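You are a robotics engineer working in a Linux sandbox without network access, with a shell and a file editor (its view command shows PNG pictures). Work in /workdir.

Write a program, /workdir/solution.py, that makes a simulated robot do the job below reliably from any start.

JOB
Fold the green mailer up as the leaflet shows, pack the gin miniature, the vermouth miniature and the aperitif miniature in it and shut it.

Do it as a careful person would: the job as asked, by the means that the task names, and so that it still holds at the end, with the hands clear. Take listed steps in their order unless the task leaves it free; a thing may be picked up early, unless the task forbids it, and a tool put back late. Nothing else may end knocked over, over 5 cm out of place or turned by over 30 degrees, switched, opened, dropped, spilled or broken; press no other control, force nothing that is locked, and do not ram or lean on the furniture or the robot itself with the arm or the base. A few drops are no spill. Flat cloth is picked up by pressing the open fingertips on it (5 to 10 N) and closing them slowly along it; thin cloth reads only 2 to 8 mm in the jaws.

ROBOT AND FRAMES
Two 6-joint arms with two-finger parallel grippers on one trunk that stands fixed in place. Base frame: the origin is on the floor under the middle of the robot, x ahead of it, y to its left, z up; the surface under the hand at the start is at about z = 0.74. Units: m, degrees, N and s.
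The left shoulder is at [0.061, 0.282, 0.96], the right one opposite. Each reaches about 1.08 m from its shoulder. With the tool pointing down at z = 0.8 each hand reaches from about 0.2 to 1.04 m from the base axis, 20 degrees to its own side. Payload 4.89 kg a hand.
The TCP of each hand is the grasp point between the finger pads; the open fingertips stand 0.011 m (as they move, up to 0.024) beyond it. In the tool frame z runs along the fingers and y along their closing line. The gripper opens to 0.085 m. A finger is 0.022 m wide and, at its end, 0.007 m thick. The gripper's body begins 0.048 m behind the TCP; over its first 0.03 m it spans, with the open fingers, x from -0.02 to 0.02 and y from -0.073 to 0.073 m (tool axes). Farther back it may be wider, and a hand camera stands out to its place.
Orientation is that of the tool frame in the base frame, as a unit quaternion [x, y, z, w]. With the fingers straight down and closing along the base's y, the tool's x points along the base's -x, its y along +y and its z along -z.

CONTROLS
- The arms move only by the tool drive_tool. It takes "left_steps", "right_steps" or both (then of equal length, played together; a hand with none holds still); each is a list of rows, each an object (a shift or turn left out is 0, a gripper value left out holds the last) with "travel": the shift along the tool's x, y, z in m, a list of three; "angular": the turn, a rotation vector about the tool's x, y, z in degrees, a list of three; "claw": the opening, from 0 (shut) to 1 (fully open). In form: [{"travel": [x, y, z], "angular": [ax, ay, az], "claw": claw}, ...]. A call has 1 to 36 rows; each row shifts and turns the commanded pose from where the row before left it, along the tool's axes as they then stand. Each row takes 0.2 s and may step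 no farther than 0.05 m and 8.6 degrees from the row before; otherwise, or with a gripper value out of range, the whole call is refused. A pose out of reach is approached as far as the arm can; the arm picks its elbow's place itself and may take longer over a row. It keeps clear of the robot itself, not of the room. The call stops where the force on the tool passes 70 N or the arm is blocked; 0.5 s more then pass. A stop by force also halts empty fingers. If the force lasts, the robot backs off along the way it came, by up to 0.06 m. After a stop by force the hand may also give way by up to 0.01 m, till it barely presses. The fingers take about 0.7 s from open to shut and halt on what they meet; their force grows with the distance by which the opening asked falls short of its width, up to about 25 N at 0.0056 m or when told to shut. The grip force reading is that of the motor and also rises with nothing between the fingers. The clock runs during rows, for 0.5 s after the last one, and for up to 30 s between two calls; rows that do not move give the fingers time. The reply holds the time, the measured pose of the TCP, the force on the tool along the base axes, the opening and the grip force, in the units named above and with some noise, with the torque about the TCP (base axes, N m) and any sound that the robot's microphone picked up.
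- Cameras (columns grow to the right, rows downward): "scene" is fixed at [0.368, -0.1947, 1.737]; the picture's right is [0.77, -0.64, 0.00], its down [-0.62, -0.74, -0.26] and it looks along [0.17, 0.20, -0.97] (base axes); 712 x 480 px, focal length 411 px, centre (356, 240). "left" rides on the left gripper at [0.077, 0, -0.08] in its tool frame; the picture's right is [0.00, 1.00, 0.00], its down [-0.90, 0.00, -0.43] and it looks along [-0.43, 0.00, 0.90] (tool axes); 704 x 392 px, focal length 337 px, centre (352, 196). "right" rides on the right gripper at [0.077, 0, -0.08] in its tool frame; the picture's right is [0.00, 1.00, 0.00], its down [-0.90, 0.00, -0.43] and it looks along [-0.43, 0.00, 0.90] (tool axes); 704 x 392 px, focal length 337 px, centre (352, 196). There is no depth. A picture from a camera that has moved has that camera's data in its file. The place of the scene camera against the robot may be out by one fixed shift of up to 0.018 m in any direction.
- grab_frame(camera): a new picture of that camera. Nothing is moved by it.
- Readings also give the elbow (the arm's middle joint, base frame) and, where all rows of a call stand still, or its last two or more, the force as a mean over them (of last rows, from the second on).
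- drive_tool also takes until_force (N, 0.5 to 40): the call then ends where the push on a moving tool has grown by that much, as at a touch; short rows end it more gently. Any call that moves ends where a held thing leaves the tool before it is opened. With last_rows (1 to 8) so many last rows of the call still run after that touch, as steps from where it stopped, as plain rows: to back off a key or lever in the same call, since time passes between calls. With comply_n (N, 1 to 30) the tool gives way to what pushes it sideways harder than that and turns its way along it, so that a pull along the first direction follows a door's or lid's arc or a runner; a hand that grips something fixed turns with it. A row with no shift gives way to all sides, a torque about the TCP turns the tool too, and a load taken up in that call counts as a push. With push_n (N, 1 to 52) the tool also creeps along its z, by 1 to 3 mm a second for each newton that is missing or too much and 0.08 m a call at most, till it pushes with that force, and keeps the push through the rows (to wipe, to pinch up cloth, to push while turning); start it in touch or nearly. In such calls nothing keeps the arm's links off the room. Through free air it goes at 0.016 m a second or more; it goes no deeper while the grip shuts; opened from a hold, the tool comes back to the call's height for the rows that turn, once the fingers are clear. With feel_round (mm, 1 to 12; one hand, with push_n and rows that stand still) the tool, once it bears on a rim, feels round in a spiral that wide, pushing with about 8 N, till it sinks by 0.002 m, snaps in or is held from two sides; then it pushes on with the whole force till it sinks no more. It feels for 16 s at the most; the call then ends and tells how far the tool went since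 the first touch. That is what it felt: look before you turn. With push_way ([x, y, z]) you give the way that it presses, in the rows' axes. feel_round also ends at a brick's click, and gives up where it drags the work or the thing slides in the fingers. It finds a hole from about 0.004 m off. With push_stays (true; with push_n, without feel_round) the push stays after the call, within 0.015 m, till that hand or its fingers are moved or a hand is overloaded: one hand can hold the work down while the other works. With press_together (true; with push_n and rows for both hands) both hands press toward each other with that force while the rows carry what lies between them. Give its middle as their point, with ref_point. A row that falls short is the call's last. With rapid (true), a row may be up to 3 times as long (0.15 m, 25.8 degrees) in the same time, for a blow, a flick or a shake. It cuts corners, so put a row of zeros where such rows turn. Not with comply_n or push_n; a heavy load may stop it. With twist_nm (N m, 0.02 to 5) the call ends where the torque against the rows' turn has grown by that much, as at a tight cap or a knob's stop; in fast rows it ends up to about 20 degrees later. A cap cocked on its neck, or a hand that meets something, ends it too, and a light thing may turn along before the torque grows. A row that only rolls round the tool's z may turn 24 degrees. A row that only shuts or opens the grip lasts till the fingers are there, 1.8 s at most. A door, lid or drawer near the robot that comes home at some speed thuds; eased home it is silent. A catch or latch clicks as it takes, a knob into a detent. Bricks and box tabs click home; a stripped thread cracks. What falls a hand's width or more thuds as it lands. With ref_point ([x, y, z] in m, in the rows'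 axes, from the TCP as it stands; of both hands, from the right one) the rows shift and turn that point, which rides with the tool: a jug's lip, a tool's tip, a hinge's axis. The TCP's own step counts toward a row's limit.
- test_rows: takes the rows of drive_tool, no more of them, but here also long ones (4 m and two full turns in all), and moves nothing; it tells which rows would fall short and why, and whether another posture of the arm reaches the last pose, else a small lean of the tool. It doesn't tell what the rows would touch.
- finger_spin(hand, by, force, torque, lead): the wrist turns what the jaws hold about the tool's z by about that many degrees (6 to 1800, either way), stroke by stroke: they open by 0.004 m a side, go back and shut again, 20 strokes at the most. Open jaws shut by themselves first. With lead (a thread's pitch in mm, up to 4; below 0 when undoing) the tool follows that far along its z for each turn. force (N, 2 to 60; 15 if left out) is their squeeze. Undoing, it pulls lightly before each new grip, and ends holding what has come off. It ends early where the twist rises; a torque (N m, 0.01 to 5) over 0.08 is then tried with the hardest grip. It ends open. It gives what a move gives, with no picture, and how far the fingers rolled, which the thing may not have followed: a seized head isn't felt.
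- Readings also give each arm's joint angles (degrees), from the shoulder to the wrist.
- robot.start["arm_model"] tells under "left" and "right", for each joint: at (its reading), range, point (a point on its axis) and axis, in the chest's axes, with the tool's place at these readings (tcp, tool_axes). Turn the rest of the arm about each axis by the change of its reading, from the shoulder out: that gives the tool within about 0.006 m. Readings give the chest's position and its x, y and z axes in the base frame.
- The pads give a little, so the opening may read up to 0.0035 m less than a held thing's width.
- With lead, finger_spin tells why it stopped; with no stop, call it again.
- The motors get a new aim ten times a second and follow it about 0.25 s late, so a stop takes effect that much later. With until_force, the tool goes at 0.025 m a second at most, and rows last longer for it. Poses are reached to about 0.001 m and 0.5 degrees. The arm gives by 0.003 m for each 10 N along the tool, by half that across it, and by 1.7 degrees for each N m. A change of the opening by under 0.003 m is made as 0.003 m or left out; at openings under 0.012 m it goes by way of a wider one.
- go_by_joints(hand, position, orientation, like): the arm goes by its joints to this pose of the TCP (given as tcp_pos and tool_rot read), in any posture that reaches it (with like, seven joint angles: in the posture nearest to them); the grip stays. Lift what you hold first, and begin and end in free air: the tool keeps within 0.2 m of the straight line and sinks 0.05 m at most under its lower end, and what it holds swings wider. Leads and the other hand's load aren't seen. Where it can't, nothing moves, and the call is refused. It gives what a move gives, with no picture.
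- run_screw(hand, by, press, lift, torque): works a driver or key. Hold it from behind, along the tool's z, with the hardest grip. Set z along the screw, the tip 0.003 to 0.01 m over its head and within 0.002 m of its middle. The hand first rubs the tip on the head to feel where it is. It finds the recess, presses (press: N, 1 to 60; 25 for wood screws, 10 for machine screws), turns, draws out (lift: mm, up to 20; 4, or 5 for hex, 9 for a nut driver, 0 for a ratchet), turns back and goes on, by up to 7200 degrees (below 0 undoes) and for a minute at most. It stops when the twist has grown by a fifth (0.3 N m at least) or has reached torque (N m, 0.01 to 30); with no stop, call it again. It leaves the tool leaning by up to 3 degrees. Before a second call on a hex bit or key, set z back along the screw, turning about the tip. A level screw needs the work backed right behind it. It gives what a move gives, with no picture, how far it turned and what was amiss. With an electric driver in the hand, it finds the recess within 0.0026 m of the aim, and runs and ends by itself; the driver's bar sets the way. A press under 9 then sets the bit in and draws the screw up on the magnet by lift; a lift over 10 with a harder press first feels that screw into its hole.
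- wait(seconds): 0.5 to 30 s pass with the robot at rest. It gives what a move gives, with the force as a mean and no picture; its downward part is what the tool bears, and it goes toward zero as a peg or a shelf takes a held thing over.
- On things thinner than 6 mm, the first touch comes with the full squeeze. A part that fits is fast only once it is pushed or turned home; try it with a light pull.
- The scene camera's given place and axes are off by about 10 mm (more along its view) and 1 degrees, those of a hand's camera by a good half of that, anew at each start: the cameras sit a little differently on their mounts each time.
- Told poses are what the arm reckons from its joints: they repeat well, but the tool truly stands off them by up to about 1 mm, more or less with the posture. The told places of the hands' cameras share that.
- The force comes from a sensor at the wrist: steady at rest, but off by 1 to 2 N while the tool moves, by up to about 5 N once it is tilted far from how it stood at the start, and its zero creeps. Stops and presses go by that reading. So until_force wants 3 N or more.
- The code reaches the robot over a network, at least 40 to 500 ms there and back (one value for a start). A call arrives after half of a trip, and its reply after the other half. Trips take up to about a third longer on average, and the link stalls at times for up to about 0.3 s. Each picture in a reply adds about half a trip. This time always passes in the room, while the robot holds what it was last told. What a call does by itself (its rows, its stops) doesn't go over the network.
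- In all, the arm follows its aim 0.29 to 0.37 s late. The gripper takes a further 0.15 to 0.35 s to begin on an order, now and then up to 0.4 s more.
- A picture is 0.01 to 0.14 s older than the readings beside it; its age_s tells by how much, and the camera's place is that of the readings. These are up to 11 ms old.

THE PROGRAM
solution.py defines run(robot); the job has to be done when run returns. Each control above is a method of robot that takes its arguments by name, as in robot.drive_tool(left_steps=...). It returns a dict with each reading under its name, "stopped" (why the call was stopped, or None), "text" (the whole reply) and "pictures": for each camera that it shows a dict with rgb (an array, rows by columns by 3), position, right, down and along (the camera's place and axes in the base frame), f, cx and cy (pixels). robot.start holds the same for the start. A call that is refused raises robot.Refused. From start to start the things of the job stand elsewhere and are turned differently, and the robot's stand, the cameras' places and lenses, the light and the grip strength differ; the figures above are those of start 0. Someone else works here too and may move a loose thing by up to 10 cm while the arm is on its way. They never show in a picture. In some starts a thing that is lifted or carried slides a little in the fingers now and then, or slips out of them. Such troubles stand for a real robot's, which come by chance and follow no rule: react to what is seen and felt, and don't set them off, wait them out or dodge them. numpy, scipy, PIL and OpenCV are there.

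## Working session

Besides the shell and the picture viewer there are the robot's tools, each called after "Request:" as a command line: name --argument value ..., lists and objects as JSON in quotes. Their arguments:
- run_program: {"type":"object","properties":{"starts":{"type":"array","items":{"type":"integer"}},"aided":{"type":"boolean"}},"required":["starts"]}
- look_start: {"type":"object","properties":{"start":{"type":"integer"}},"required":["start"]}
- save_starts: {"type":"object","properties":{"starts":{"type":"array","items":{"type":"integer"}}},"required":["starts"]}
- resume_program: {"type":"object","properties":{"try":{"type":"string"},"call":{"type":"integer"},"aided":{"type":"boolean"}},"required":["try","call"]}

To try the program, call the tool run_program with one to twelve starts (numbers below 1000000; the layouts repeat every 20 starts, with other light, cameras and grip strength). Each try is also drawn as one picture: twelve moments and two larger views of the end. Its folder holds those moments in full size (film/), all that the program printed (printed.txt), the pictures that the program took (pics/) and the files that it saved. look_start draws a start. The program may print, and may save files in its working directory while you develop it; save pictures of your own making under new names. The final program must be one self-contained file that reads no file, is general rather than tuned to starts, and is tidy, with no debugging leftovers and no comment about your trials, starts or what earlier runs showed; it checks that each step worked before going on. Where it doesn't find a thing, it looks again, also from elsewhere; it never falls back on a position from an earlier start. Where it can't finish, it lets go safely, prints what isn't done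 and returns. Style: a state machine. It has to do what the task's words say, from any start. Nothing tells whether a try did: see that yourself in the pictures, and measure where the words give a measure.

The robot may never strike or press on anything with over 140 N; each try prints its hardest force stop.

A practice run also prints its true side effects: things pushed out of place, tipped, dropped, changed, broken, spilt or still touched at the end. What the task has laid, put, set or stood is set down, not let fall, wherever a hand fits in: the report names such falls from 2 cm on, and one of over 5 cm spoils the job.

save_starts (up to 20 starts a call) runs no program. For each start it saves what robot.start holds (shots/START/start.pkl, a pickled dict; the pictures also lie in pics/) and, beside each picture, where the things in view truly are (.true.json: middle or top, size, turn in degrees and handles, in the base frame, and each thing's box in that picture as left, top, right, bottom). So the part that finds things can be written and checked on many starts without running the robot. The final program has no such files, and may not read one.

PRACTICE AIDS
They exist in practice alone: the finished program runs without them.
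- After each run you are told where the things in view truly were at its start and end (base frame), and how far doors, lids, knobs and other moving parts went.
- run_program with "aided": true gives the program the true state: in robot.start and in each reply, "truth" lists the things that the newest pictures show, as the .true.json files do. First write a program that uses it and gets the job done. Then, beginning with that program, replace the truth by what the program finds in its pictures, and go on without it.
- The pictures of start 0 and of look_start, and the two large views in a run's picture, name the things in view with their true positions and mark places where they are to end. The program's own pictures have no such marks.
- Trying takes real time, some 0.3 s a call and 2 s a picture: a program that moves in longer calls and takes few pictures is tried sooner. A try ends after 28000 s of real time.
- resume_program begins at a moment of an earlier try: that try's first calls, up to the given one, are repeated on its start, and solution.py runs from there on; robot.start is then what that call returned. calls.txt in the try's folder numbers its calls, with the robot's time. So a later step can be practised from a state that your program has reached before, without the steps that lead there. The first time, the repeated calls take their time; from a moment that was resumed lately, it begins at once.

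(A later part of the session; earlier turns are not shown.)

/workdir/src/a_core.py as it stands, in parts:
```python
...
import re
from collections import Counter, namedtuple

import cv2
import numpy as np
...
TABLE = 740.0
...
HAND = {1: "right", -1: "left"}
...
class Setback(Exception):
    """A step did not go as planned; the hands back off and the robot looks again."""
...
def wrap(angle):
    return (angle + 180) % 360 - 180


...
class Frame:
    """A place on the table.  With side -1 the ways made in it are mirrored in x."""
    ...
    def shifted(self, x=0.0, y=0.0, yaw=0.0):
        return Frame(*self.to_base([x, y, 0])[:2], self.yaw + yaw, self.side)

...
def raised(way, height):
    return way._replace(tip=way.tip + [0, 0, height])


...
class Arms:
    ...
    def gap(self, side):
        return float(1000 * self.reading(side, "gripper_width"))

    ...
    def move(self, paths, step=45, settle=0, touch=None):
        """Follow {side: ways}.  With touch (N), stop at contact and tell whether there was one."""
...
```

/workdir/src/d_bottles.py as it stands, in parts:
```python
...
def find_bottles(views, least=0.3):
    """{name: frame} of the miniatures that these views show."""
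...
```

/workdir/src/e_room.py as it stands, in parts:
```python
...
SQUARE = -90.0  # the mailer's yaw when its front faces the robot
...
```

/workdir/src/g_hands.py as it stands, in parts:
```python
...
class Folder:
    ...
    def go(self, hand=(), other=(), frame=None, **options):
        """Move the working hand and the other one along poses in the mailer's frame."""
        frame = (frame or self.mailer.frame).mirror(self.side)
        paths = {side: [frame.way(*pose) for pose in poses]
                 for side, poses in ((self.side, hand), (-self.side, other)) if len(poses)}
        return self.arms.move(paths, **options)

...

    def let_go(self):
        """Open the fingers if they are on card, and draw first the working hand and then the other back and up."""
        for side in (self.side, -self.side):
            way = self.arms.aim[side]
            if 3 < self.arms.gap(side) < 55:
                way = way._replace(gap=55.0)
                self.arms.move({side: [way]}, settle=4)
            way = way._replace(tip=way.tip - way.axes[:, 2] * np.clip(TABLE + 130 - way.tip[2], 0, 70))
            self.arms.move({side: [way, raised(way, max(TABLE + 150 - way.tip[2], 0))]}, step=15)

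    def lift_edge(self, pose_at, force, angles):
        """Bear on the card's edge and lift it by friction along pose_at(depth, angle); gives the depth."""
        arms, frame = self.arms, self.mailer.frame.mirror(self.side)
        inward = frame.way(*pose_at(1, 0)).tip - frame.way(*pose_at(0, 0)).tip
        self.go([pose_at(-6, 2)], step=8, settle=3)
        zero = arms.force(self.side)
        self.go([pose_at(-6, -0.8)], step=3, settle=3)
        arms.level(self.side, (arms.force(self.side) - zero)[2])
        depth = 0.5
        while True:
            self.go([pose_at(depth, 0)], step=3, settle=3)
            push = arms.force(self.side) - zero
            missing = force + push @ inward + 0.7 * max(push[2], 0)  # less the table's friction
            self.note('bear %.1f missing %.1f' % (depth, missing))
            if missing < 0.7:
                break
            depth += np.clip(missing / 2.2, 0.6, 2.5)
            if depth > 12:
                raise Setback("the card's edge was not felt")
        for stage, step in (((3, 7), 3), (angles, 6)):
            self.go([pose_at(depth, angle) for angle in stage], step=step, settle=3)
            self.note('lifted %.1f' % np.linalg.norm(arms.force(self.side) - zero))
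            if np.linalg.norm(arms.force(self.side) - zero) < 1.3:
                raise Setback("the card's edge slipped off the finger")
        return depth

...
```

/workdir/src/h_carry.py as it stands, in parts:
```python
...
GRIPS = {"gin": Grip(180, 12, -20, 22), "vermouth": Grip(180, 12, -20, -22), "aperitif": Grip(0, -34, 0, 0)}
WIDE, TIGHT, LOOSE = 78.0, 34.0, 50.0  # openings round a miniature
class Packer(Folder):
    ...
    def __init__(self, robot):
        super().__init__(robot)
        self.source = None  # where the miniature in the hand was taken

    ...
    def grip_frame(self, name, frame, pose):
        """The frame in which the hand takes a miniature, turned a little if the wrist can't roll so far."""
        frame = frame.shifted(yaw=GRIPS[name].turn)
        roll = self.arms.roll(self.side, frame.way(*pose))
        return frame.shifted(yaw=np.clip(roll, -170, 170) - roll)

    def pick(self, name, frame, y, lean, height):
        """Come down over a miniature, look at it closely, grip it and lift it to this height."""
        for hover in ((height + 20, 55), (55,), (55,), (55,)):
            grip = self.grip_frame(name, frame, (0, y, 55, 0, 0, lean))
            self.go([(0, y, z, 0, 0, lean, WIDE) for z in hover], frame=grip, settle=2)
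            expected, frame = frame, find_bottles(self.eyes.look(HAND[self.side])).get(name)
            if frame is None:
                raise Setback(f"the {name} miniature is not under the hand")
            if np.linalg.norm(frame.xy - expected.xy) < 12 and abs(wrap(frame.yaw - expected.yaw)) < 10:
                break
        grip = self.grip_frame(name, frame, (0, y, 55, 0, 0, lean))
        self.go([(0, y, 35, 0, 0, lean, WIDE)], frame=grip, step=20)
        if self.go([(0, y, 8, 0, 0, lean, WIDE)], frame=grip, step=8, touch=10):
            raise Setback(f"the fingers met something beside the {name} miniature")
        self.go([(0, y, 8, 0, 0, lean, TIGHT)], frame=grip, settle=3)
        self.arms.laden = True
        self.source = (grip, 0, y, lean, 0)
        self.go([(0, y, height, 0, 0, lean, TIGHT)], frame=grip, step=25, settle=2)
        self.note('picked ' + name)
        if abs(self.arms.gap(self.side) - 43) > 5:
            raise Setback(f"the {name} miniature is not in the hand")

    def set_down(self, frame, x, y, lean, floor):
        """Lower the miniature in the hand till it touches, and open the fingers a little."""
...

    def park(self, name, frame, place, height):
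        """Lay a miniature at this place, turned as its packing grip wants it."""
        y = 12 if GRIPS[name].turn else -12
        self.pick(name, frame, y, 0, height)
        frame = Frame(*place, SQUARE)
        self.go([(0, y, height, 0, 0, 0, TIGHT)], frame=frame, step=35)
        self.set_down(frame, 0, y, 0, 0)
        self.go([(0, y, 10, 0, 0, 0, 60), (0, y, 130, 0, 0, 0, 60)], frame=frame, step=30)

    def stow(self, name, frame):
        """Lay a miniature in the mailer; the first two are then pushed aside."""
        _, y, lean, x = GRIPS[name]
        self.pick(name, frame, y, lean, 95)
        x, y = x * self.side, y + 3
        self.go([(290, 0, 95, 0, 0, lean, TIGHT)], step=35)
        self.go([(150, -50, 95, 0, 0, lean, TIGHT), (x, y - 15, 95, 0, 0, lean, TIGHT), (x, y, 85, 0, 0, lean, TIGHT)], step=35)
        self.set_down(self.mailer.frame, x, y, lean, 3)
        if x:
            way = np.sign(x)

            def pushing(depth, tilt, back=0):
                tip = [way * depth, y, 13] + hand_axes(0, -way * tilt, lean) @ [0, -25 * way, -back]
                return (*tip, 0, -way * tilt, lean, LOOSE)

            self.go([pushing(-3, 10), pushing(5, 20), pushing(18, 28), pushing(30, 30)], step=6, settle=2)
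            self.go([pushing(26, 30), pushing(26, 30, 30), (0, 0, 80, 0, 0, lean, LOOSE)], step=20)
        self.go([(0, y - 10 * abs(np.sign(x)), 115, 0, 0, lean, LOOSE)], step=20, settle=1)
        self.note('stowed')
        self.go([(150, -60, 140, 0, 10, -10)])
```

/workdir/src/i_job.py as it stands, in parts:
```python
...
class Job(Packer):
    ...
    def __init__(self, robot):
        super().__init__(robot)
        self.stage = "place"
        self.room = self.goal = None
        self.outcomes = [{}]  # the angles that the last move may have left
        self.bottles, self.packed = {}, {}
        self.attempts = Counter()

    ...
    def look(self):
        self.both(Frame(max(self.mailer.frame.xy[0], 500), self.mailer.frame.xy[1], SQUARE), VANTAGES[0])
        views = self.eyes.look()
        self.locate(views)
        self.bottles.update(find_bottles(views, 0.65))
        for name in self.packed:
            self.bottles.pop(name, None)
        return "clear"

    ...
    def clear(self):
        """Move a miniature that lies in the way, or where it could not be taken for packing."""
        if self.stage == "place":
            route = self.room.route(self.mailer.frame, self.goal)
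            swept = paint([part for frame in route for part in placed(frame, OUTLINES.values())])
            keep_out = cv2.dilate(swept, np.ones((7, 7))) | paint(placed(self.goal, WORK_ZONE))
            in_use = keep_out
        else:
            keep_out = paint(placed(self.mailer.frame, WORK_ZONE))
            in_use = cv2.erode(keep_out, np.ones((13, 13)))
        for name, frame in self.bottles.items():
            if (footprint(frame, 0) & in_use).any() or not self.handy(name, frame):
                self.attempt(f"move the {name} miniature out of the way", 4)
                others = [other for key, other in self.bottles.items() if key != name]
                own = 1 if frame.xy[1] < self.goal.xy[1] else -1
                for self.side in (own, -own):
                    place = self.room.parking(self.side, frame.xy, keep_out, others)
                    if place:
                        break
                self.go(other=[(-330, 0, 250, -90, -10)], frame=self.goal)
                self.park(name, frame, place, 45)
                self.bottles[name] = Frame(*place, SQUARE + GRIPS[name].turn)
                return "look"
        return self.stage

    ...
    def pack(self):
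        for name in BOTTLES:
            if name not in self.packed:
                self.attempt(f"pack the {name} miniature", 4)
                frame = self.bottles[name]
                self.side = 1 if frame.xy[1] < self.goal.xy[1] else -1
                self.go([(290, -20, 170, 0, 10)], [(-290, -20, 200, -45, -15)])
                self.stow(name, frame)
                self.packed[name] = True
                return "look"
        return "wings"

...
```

```bash
cd /workdir; dev/LL
```

```text
== 067_start15
Setback while laying the blank square: left hand out of reach, approached as far as the arm can: row 3 (row 3: the arm would meet the other arm; short
Setback while laying the blank square: left hand out of reach, approached as far as the arm can: row 1 (row 1: the arm would meet the other arm; short
Setback while laying the blank square: left hand out of reach, approached as far as the arm can: row 1 (row 1: the arm would meet the other arm; short
Setback while laying the blank square: left hand out of reach, approached as far as the arm can: row 1 (row 1: the arm would meet the other arm; short
Setback while laying the blank square: left hand out of reach, approached as far as the arm can: row 1 (row 1: the arm would meet the other arm; short
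Setback while laying the blank square: left hand out of reach, approached as far as the arm can: row 1 (row 1: the arm would meet the other arm; short
Setback while laying the blank square: left hand out of reach, approached as far as the arm can: row 1 (row 1: the arm would meet the other arm; short
Setback while laying the blank square: left hand out of reach, approached as far as the arm can: row 1 (row 1: the arm would meet the other arm; short
Setback while laying the blank square: left hand out of reach, approached as far as the arm can: row 1 (row 1: the arm would meet the other arm; short
Setback while laying the blank square: left hand out of reach, approached as far as the arm can: row 1 (row 1: the arm would meet the other arm; short
Setback while laying the blank square: left hand out of reach, approached as far as the arm can: row 1 (row 1: the arm would meet the other arm; short
Setback while laying the blank square: left hand out of reach, approached as far as the arm can: row 1 (row 1: the arm would meet the other arm; short
Setback while laying the blank square: left hand out of reach, approached as far as the arm can: row 1 (row 1: the arm would meet the other arm; short
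Setback while laying the blank square: left hand out of reach, approached as far as the arm can: row 1 (row 1: the arm would meet the other arm; short
Setback while laying the blank square: left hand out of reach, approached as far as the arm can: row 1 (row 1: the arm would meet the other arm; short
Setback while laying the blank square: left hand out of reach, approached as far as the arm can: row 1 (row 1: the arm would meet the other arm; short
Setback while laying the blank square: left hand out of reach, approached as far as the arm can: row 1 (row 1: the arm would meet the other arm; short
Setback while laying the blank square: left hand out of reach, approached as far as the arm can: row 1 (row 1: the arm would meet the other arm; short
Setback while laying the blank square: left hand out of reach, approached as far as the arm can: row 1 (row 1: the arm would meet the other arm; short
Setback while laying the blank square: left hand out of reach, approached as far as the arm can: row 1 (row 1: the arm would meet the other arm; short
Setback while laying the blank square: left hand out of reach, approached as far as the arm can: row 1 (row 1: the arm would meet the other arm; short
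Setback while laying the blank square: left hand out of reach, approached as far as the arm can: row 1 (row 1: the arm would meet the other arm; short
Setback while laying the blank square: left hand out of reach, approached as far as the arm can: row 1 (row 1: the arm would meet the other arm; short
Setback while laying the blank square: left hand out of reach, approached as far as the arm can: row 1 (row 1: the arm would meet the other arm; short
Setback while laying the blank square: left hand out of reach, approached as far as the arm can: row 1 (row 1: the arm would meet the other arm; short
Setback while laying the blank square: left hand out of reach, approached as far as the arm can: row 1 (row 1: the arm would meet the other arm; short
DEFEAT could not get over its setbacks
END recover t=53 {'move the aperitif miniature out of the way': 1, 'get over its setbacks': 26}
```

```bash
cd /workdir; python3 - <<'E'
s=open('src/g_hands.py').read()
old=s[s.index("    def let_go(self):"):s.index("    def lift_edge(self")]
s=s.replace(old,'''    def stand_by(self, side):
        """Take a hand that is clear of the mailer out to its own side."""
        way = self.arms.aim[side]
        self.arms.move({side: [raised(way, max(TABLE + 260 - way.tip[2], 0)),
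                               Frame(420, 0, SQUARE, side).way(520, 0, 290, 60, 0, 0, way.gap)]})

    def let_go(self):
        """Open the fingers if they are on card, and draw first the working hand and then the other away."""
        pending = [self.side, -self.side]
        for side in pending * 2:
            with suppress(Setback):
                way = self.arms.aim[side]
                if side in pending and way.tip[2] < TABLE + 130:
                    if 3 < self.arms.gap(side) < 55:
                        way = way._replace(gap=55.0)
                        self.arms.move({side: [way]}, settle=4)
                    back = way.axes[:, 2] * np.clip(TABLE + 130 - way.tip[2], 0, 70)
                    self.arms.move({side: [way._replace(tip=way.tip - back)]}, step=15)
                if side in pending:
                    self.stand_by(side)
                    pending.remove(side)

''')
open('src/g_hands.py','w').write(s)
s=open('src/a_core.py').read()
s=s.replace("from collections import Counter, namedtuple\n","from collections import Counter, namedtuple\nfrom contextlib import suppress\n")
open('src/a_core.py','w').write(s)

s=open('src/h_carry.py').read()
old=s[s.index("    def pick(self"):s.index("        self.go([(0, y, 35, 0, 0, lean, WIDE)]")]
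s=s.replace(old,'''    def pick(self, name, y, lean, height):
        """Come down over a miniature, look at it closely, grip it and lift it to this height."""
        for hover in ((max(height + 20, 100), 55), (55,), (55,)):
            expected = self.bottles[name]
            grip = self.grip_frame(name, expected, (0, y, 55, 0, 0, lean))
            self.go([(0, y, z, 0, 0, lean, WIDE) for z in hover], frame=grip, settle=2)
            frame = find_bottles(self.eyes.look(HAND[self.side])).get(name)
            if frame is None:
                del self.bottles[name]
                raise Setback(f"the {name} miniature is not under the hand")
            self.bottles[name], off = frame, np.linalg.norm(frame.xy - expected.xy)
            if off > 30:
                raise Setback(f"the {name} miniature is not where it was")
            if off < 12 and abs(wrap(frame.yaw - expected.yaw)) < 10:
                break
        grip = self.grip_frame(name, frame, (0, y, 55, 0, 0, lean))
''')
s=s.replace("        self.source = None  #","        self.bottles = {}  # the frames of the miniatures on the table\n        self.source = None  #")
s=s.replace("def park(self, name, frame, place, height):","def park(self, name, place, height):").replace("self.pick(name, frame, y, 0, height)","self.pick(name, y, 0, height)")
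s=s.replace("def stow(self, name, frame):","def stow(self, name):").replace("self.pick(name, frame, y, lean, 95)","self.pick(name, y, lean, 95)")
s=s.replace('''        self.set_down(frame, 0, y, 0, 0)
''','''        self.set_down(frame, 0, y, 0, 0)
        self.bottles[name] = frame.shifted(yaw=GRIPS[name].turn)
''')
s=s.replace('''        self.set_down(self.mailer.frame, x, y, lean, 3)
''','''        self.set_down(self.mailer.frame, x, y, lean, 3)
        del self.bottles[name]
''')
open('src/h_carry.py','w').write(s)

s=open('src/i_job.py').read()
s=s.replace('''                self.go(other=[(-330, 0, 250, -90, -10)], frame=self.goal)
                self.park(name, frame, place, 45)
                self.bottles[name] = Frame(*place, SQUARE + GRIPS[name].turn)
''','''                self.stand_by(-self.side)
                self.park(name, place, 45)
''').replace("self.bottles, self.packed = {}, {}","self.packed = {}").replace("self.stow(name, frame)","self.stow(name)")
s=s.replace('''        self.bottles.update(find_bottles(views, 0.65))
''','''        self.bottles = {**find_bottles(views), **self.bottles, **find_bottles(views, 0.65)}
''')
open('src/i_job.py','w').write(s)
E
dev/mk
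```

```text
(no output)
```

Request:
run_program --starts '[15]' --aided true

```text
start 15: the program ran to its end; ended at 398 s after 198 calls; force stops 1, the hardest at 70 N; side effects: none; picture: runs/068_start15/film.png
truly, at the start (base frame, m): green mailer middle [0.725, -0.017, 0.742], turned -156.0 degrees; gin miniature middle [0.521, 0.192, 0.75], turned 178.0 degrees; green mailer inside top [0.726, -0.02, 0.743], turned -156.0 degrees; vermouth miniature middle [0.711, 0.308, 0.75], turned 38.0 degrees; aperitif miniature middle [0.585, -0.199, 0.75], turned 53.0 degrees; green mailer right inner wall middle [0.544, -0.096, 0.742], turned to 0.1 degrees (shut 90.0, open 0.0); green mailer right wall top middle [0.576, -0.082, 0.742], turned to 0.1 degrees (shut 90.0, open 0.0); green mailer right outer wall middle [0.609, -0.067, 0.742], turned to 0.2 degrees (shut 90.0, open 0.0); green mailer right back ear middle [0.654, -0.146, 0.742], turned to -0.0 degrees (shut 90.0, open 0.0); green mailer right front ear middle [0.582, 0.019, 0.742], turned to -0.0 degrees (shut 90.0, open 0.0); green mailer right lid wing middle [0.7, -0.226, 0.742], turned to 0.0 degrees (shut 90.0, open 0.0); green mailer back wall middle [0.761, -0.101, 0.742], turned to -0.0 degrees (shut 90.0, open 0.0); green mailer front wall middle [0.688, 0.067, 0.742], turned to 0.0 degrees (shut 90.0, open 0.0); green mailer lid middle [0.797, -0.183, 0.742], turned to 0.0 degrees (shut 90.0, open 0.0); copper tray middle [0.695, 0.545, 0.751], turned -90.0 degrees; green mailer tuck flap middle [0.832, -0.262, 0.742], turned to 0.0 degrees (shut 90.0, open 0.0)
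truly, at the end (base frame, m): green mailer middle [0.644, 0.023, 0.742], turned -89.0 degrees; gin miniature middle [0.565, 0.347, 0.75], turned 90.0 degrees; green mailer inside top [0.648, 0.024, 0.743], turned -89.0 degrees; vermouth miniature middle [0.709, 0.348, 0.75], turned 90.0 degrees; aperitif miniature middle [0.85, 0.311, 0.75], turned -94.0 degrees; green mailer right front ear middle [0.566, -0.094, 0.764], turned to 0.0 degrees (shut 90.0, open 0.0); green mailer left front ear middle [0.561, 0.138, 0.764], turned to 0.6 degrees (shut 90.0, open 0.0); green mailer left inner wall middle [0.64, 0.221, 0.742], turned to 0.1 degrees (shut 90.0, open 0.0); green mailer right inner wall middle [0.648, -0.174, 0.742], turned to 0.0 degrees (shut 90.0, open 0.0); green mailer left wall top middle [0.641, 0.185, 0.742], turned to 1.0 degrees (shut 90.0, open 0.0); green mailer right wall top middle [0.648, -0.138, 0.742], turned to 0.3 degrees (shut 90.0, open 0.0); green mailer left outer wall middle [0.642, 0.149, 0.742], turned to -0.0 degrees (shut 90.0, open 0.0); green mailer right outer wall middle [0.647, -0.102, 0.742], turned to 0.0 degrees (shut 90.0, open 0.0); green mailer left back ear middle [0.727, 0.141, 0.759], turned to 0.0 degrees (shut 90.0, open 0.0); green mailer right back ear middle [0.731, -0.091, 0.759], turned to 0.5 degrees (shut 90.0, open 0.0); green mailer left lid wing middle [0.803, 0.133, 0.81], turned to 0.1 degrees (shut 90.0, open 0.0)
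truly, parts that move: green mailer right inner wall turns from 90 (shut) to 0 (open) degrees: 0.1 at the start, 0 to 0.1 on the way, 0 at the end; green mailer right wall top turns from 90 (shut) to 0 (open) degrees: 0.1 at the start, 0.1 to 0.4 on the way, 0.3 at the end; green mailer right outer wall turns from 90 (shut) to 0 (open) degrees: 0.2 at the start, -0.1 to 1.5 on the way, 0 at the end; green mailer right back ear turns from 90 (shut) to 0 (open) degrees: -0 at the start, -0.1 to 0.6 on the way, 0.5 at the end; green mailer right front ear turns from 90 (shut) to 0 (open) degrees: -0 at the start, -0 to -0 on the way, 0 at the end; green mailer right lid wing turns from 90 (shut) to 0 (open) degrees: 0 at the start, 0 to 0.1 on the way, 0.1 at the end; green mailer back wall turns from 90 (shut) to 0 (open) degrees: -0 at the start, -0 to 85.6 on the way, 34 at the end; green mailer front wall turns from 90 (shut) to 0 (open) degrees: 0 at the start, 0 to 92.4 on the way, 45.7 at the end
```

```bash
cd /workdir; dev/LL | uniq -c -w 60 | cut -c5-
```

```text
  1 == 068_start15
  1 #29 place 725,-17,-156   
  1 #45 place 725,-17,-156   
  1 #61 place 725,-17,-156   
  1 #74 place 732,1,-134   
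  1 #87 place 649,-5,-93   
  1 #99 place 641,0,-90   
  1 Setback while raising the front and back walls: the card's edge slipped off the finger
  1 #118 walls 642,2,-90   
  1 #144 walls 647,2,-88 B=37  
  1 Setback while standing the walls upright: right hand out of reach, approached as far as the arm can: row 12 (row 12: joint 3 at its end (1 is at the s
  1 #158 upright 647,4,-89   
  1 Setback while standing the walls upright: right hand out of reach, approached as far as the arm can: row 12 (row 12: joint 3 at its end (1 is at the s
  1 #172 upright 647,11,-89   
  1 Setback while standing the walls upright: right hand out of reach, approached as far as the arm can: row 12 (row 12: joint 3 at its end (1 is at the s
  1 #186 upright 644,23,-89 B=34 lT=0  
  1 Setback while standing the walls upright: stopped in row 2 (left hand): the force on the tool passed its limit at 70 N (the readings are from after th
  1 #198 upright 644,23,-89   
  1 DEFEAT could not stand the walls upright
  1 END upright t=397 {'move the aperitif miniature out of the way': 1, 'move the gin miniature out of the way': 1, 'move the vermouth miniature out of th
```

```bash
cd /workdir; ls; wc -l src/*
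```

```text
__pycache__
dev
pics
runs
shots
solution.py
src
start0
v
  206 src/a_core.py
   77 src/b_card.py
  204 src/c_eyes.py
   92 src/d_bottles.py
   73 src/e_room.py
  100 src/f_poses.py
  254 src/g_hands.py
  147 src/h_carry.py
  218 src/i_job.py
   40 src/x_collect.py
   74 src/x_dev.py
   16 src/x_t.py
   18 src/z_debug.py
 1519 total
```

```bash
cd /workdir; cat src/a_core.py src/b_card.py
```

```text
"""Fold the green mailer, pack the three miniatures in it and shut it.

Lengths are in mm, angles in degrees, heights from the table top.  In the mailer's frame x runs
along its long side, y points from the front wall to the lid, and the origin lies under the middle
of its floor.  Side +1 is the right hand's, side -1 the left hand's.
"""
import re
from collections import Counter, namedtuple
from contextlib import suppress

import cv2
import numpy as np
from scipy.spatial.transform import Rotation

TABLE = 740.0
FULL_GAP = 85.2
HAND = {1: "right", -1: "left"}
SIDES = (1, -1)


class Setback(Exception):
    """A step did not go as planned; the hands back off and the robot looks again."""


class Defeat(Exception):
    """A step has failed too often."""


# ---------------------------------------------------------------- geometry

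def sind(angle):
    return np.sin(np.radians(angle))


def cosd(angle):
    return np.cos(np.radians(angle))


def ray(angle):
    return np.array([cosd(angle), sind(angle)])


def bearing(vector):
    return np.degrees(np.arctan2(vector[1], vector[0]))


def wrap(angle):
    return (angle + 180) % 360 - 180


def turn(x=0.0, y=0.0, z=0.0):
    """The matrix of a rotation vector."""
    return cv2.Rodrigues(np.radians([x, y, z]))[0]


def finger_reach(gap):
    """How far the fingertips stand beyond the TCP at this opening."""
    return np.sqrt(57.5 ** 2 - (gap / 2 - 5.7) ** 2) - 33


def hand_axes(yaw, lean_x=0.0, lean_y=0.0):
    """Fingers down with the camera on -y, then yawed, then the wrist leant toward +x and +y."""
    down = np.array([[0, -1, 0], [-1, 0, 0], [0, 0, -1.0]])
    return turn(x=-lean_y) @ turn(y=lean_x) @ turn(z=yaw) @ down


Way = namedtuple("Way", "tip axes gap")  # a hand's fingertip middle, tool axes and opening


class Frame:
    """A place on the table.  With side -1 the ways made in it are mirrored in x."""

    def __init__(self, x, y, yaw, side=1):
        self.xy, self.yaw, self.side = np.array([x, y], float), float(yaw), side
        self.origin, self.axes = np.array([x, y, TABLE]), turn(z=yaw)

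    def mirror(self, side):
        return Frame(*self.xy, self.yaw, side)

    def shifted(self, x=0.0, y=0.0, yaw=0.0):
        return Frame(*self.to_base([x, y, 0])[:2], self.yaw + yaw, self.side)

    def to_base(self, points):
        return (np.asarray(points, float) * [self.side, 1, 1]) @ self.axes.T + self.origin

    def to_local(self, points):
        return (np.asarray(points, float) - self.origin) @ self.axes * [self.side, 1, 1]

    def way(self, x, y, z, yaw=0.0, lean_x=0.0, lean_y=0.0, gap=0.0):
        axes = self.axes @ hand_axes(self.side * yaw, self.side * lean_x, lean_y)
        return Way(self.to_base([x, y, z]), axes, gap)


def raised(way, height):
    return way._replace(tip=way.tip + [0, 0, height])


# ---------------------------------------------------------------- arms

class Arms:
    """Drives the fingertips along lists of ways and keeps the latest readings."""

    DOWN = np.diag([-1.0, 1.0, -1.0])

    def __init__(self, robot):
        self.robot = robot
        self.reply = robot.wait(seconds=0.5)
        self.heard = ""
        self.laden = False
        self.aim = {}
        for side in SIDES:
            gap = min(1000 * self.reading(side, "gripper_width"), FULL_GAP)
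            self.aim[side] = Way(None, None, float(gap))
            self.sync(side)

    def reading(self, side, name):
        return np.array(self.reply[f"{HAND[side]}_{name}"], float)

    def gap(self, side):
        return float(1000 * self.reading(side, "gripper_width"))

    def force(self, side):
        return self.reading(side, "wrist_force")

    def measured(self, side):
        axes = Rotation.from_quat(self.reading(side, "tool_rot")).as_matrix()
        gap = self.aim[side].gap
        return Way(1000 * self.reading(side, "tcp_pos") + axes[:, 2] * finger_reach(gap), axes, gap)

    def sync(self, *sides):
        """Count further moves from where these hands are read to be; they must be free."""
        for side in sides:
            self.aim[side] = self.measured(side)

    def level(self, side, force):
        """Count heights from the table that this hand presses with force."""
        if force > 1:
            tip = self.aim[side].tip
            self.aim[side] = self.aim[side]._replace(tip=np.array([*tip[:2], TABLE - force / 2.7]))

    @staticmethod
    def azimuth(side, way):
        """The direction of the arm's plane; the wrist rolls up to 175 degrees either way of it."""
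        wrist = (way.tip - 260 * way.axes[:, 2])[:2] - [60, -420 * side]
        return bearing(wrist) - side * np.degrees(np.arcsin(134 / max(np.hypot(*wrist), 135)))

    def split(self, side, way):
        """A way's orientation as a tilt and a roll that lies within the wrist's range."""
        axis = np.cross([0, 0, -1.0], way.axes[:, 2])
        tilt = axis / max(np.linalg.norm(axis), 1e-9) * np.degrees(np.arccos(np.clip(-way.axes[2, 2], -1, 1)))
        roll = bearing((turn(*-tilt) @ way.axes @ self.DOWN)[:, 0])
        middle = self.azimuth(side, way)
        return np.array([tilt[0], tilt[1], middle + wrap(roll - middle)])

    def roll(self, side, way):
        return self.split(side, way)[2] - self.azimuth(side, way)

    def plan(self, paths, step):
        """The rows of drive_tool for these paths, and for each row the index of the way it leads to."""
        rows, indices = {side: [] for side in paths}, []
        for index in range(max(map(len, paths.values()))):
            legs, count = {}, 1
            for side, path in paths.items():
                start, end = self.aim[side], path[min(index, len(path) - 1)]
                here, there = (way.tip - way.axes[:, 2] * finger_reach(way.gap) for way in (start, end))
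                first, last = self.split(side, start), self.split(side, end)
                swing = np.hypot(*(last - first)[:2]) + abs(last[2] - first[2])
                count = max(count, int(np.ceil(max(np.linalg.norm(there - here) / step, swing / 8) - 1e-3)))
                legs[side] = (start.axes, (there - here) / 1000, first, last, end)
            indices += [index] * count
            for side, (axes, shift, first, last, end) in legs.items():
                for tilt_x, tilt_y, roll in np.linspace(first, last, count + 1)[1:]:
                    after = turn(tilt_x, tilt_y) @ turn(z=roll) @ self.DOWN
                    rows[side].append({"travel": (axes.T @ shift / count).tolist(),
                                       "angular": Rotation.from_matrix(axes.T @ after).as_rotvec(True).tolist(),
                                       "claw": end.gap / FULL_GAP})
                    axes = after
                self.aim[side] = end
        return rows, indices

    def move(self, paths, step=45, settle=0, touch=None):
        """Follow {side: ways}.  With touch (N), stop at contact and tell whether there was one."""
        rows, indices = self.plan(paths, step)
        rows = {side: steps + [{}] * settle for side, steps in rows.items()}
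        options = {"until_force": touch} if touch else {}
        for first in range(0, len(indices) + settle, 36):
            batch = {f"{HAND[side]}_steps": steps[first:first + 36] for side, steps in rows.items()}
            self.reply = self.robot.drive_tool(**batch, **options)
            self.heard += "".join(line for line in self.reply["text"].splitlines() if "heard" in line)
            trouble = self.reply["stopped"] or "".join(re.findall(".*out of reach.*", self.reply["text"]))
            if not trouble:
                continue
            ends = dict(self.aim)
            self.sync(*SIDES)
            if touch and "as was asked" in trouble:
                return True
            if "held thing left" not in trouble or self.laden:
                raise Setback(trouble)
            row = first + int((re.findall(r"row (\d+)", trouble) or [36])[0]) - 1  # only card has slid from the pads
            index = indices[min(row, len(indices) - 1)]
            rest = {side: paths.get(side, [])[index:] or [ends[side]] for side in SIDES}
            return self.move(rest, step, settle, touch)
        return False

    def wait(self, seconds):
        self.reply = self.robot.wait(seconds=seconds)


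# ---------------------------------------------------------------- the mailer's shape

def oblong(x0, x1, y0, y1):
    return [(x0, y0), (x1, y0), (x1, y1), (x0, y1)]


def make_panels():
    """{name: (parent, point on its crease, direction away from the crease, outline)} of the flat blank."""
    front = [(-90, -124), (-10, -124), (-7, -117), (0, -114), (7, -117), (10, -124), (90, -124), (90, -59), (-90, -59)]
    tuck = [(77, 238.7), (77, 279), (73, 288), (66, 295), (57, 298)]
    ear = [(90, 62), (141, 62.5), (144.5, 66.5), (144.5, 106), (119, 120), (90, 122)]
    wing = [(82, 126), (101, 132), (112, 141), (124, 154), (137.5, 174), (137.5, 212.5), (82, 232.5)]
    panels = {
        "floor": (None, None, None, oblong(-93.4, 93.4, -59, 59)),
        "front": ("floor", (0, -59), (0, -1), front),
        "back": ("floor", (0, 59), (0, 1), oblong(-90, 90, 59, 124)),
        "lid": ("back", (0, 124), (0, 1), oblong(-82, 82, 124, 238.7)),
        "tuck": ("lid", (0, 238.7), (0, 1), tuck + [(-x, y) for x, y in tuck[::-1]]),
    }
    for side in SIDES:
        for name, parent, crease, outline in (
                ("front ear", "front", 90, [(x, -y) for x, y in ear]),
                ("back ear", "back", 90, ear),
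                ("wing", "lid", 82, wing),
                ("outer", "floor", 93.4, oblong(93.4, 158.4, -60.5, 60.5)),
                ("top", ("outer", side), 158.4, oblong(158.4, 165, -57, 57)),
                ("inner", ("top", side), 165, [(165, -56), (228, -53.5), (228, 53.5), (165, 56)])):
            panels[name, side] = (parent, (side * crease, 0), (side, 0), [(side * x, y) for x, y in outline])
    return panels


def rim_points(outline, spacing=7):
    """Points along an outline, each with a second one a step further along and a third a step outside."""
    corners = np.array(outline, float)
    sense = np.sign(cv2.contourArea(np.float32(corners), oriented=True))
    points = []
    for start, end in zip(corners, np.roll(corners, -1, axis=0)):
        length = np.linalg.norm(end - start)
        along = (end - start) / length
        count = max(1, round(length / spacing))
        for share in (np.arange(count) + 0.5) / count:
            point = start + share * (end - start)
            points.append([point, point + along, point + sense * np.array([along[1], -along[0]])])
    return np.array(points)


PANELS = make_panels()
OUTLINES = {name: np.array(panel[3], float) for name, panel in PANELS.items()}
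RIMS = {name: rim_points(outline) for name, outline in OUTLINES.items()}
HALF_CARD = 1.5


class Mailer:
    """Where the mailer stands and how far each crease is folded."""

    def __init__(self, frame, angles=()):
        self.frame, self.angles = frame, dict(angles)
        self.places = {"floor": (frame.axes, frame.to_base([0, 0, HALF_CARD]))}
        for name, (parent, point, way, _) in PANELS.items():
            if parent:
                axes, origin = self.places[parent]
                fold = turn(way[1] * self[name], -way[0] * self[name])
                crease = np.array([*point, 0.0])
                self.places[name] = (axes @ fold, origin + axes @ (crease - fold @ crease))

    def __getitem__(self, name):
        return self.angles.get(name, 0.0)

    def folded(self, angles):
        return Mailer(self.frame, {**self.angles, **angles})

    def on_face(self, name, points, eye):
        """Points of the flat blank, as they lie on that face of a panel which is turned to the eye."""
        axes, origin = self.places[name]
        return points @ axes[:, :2].T + origin + axes[:, 2] * np.copysign(HALF_CARD, (eye - origin) @ axes[:, 2])
```

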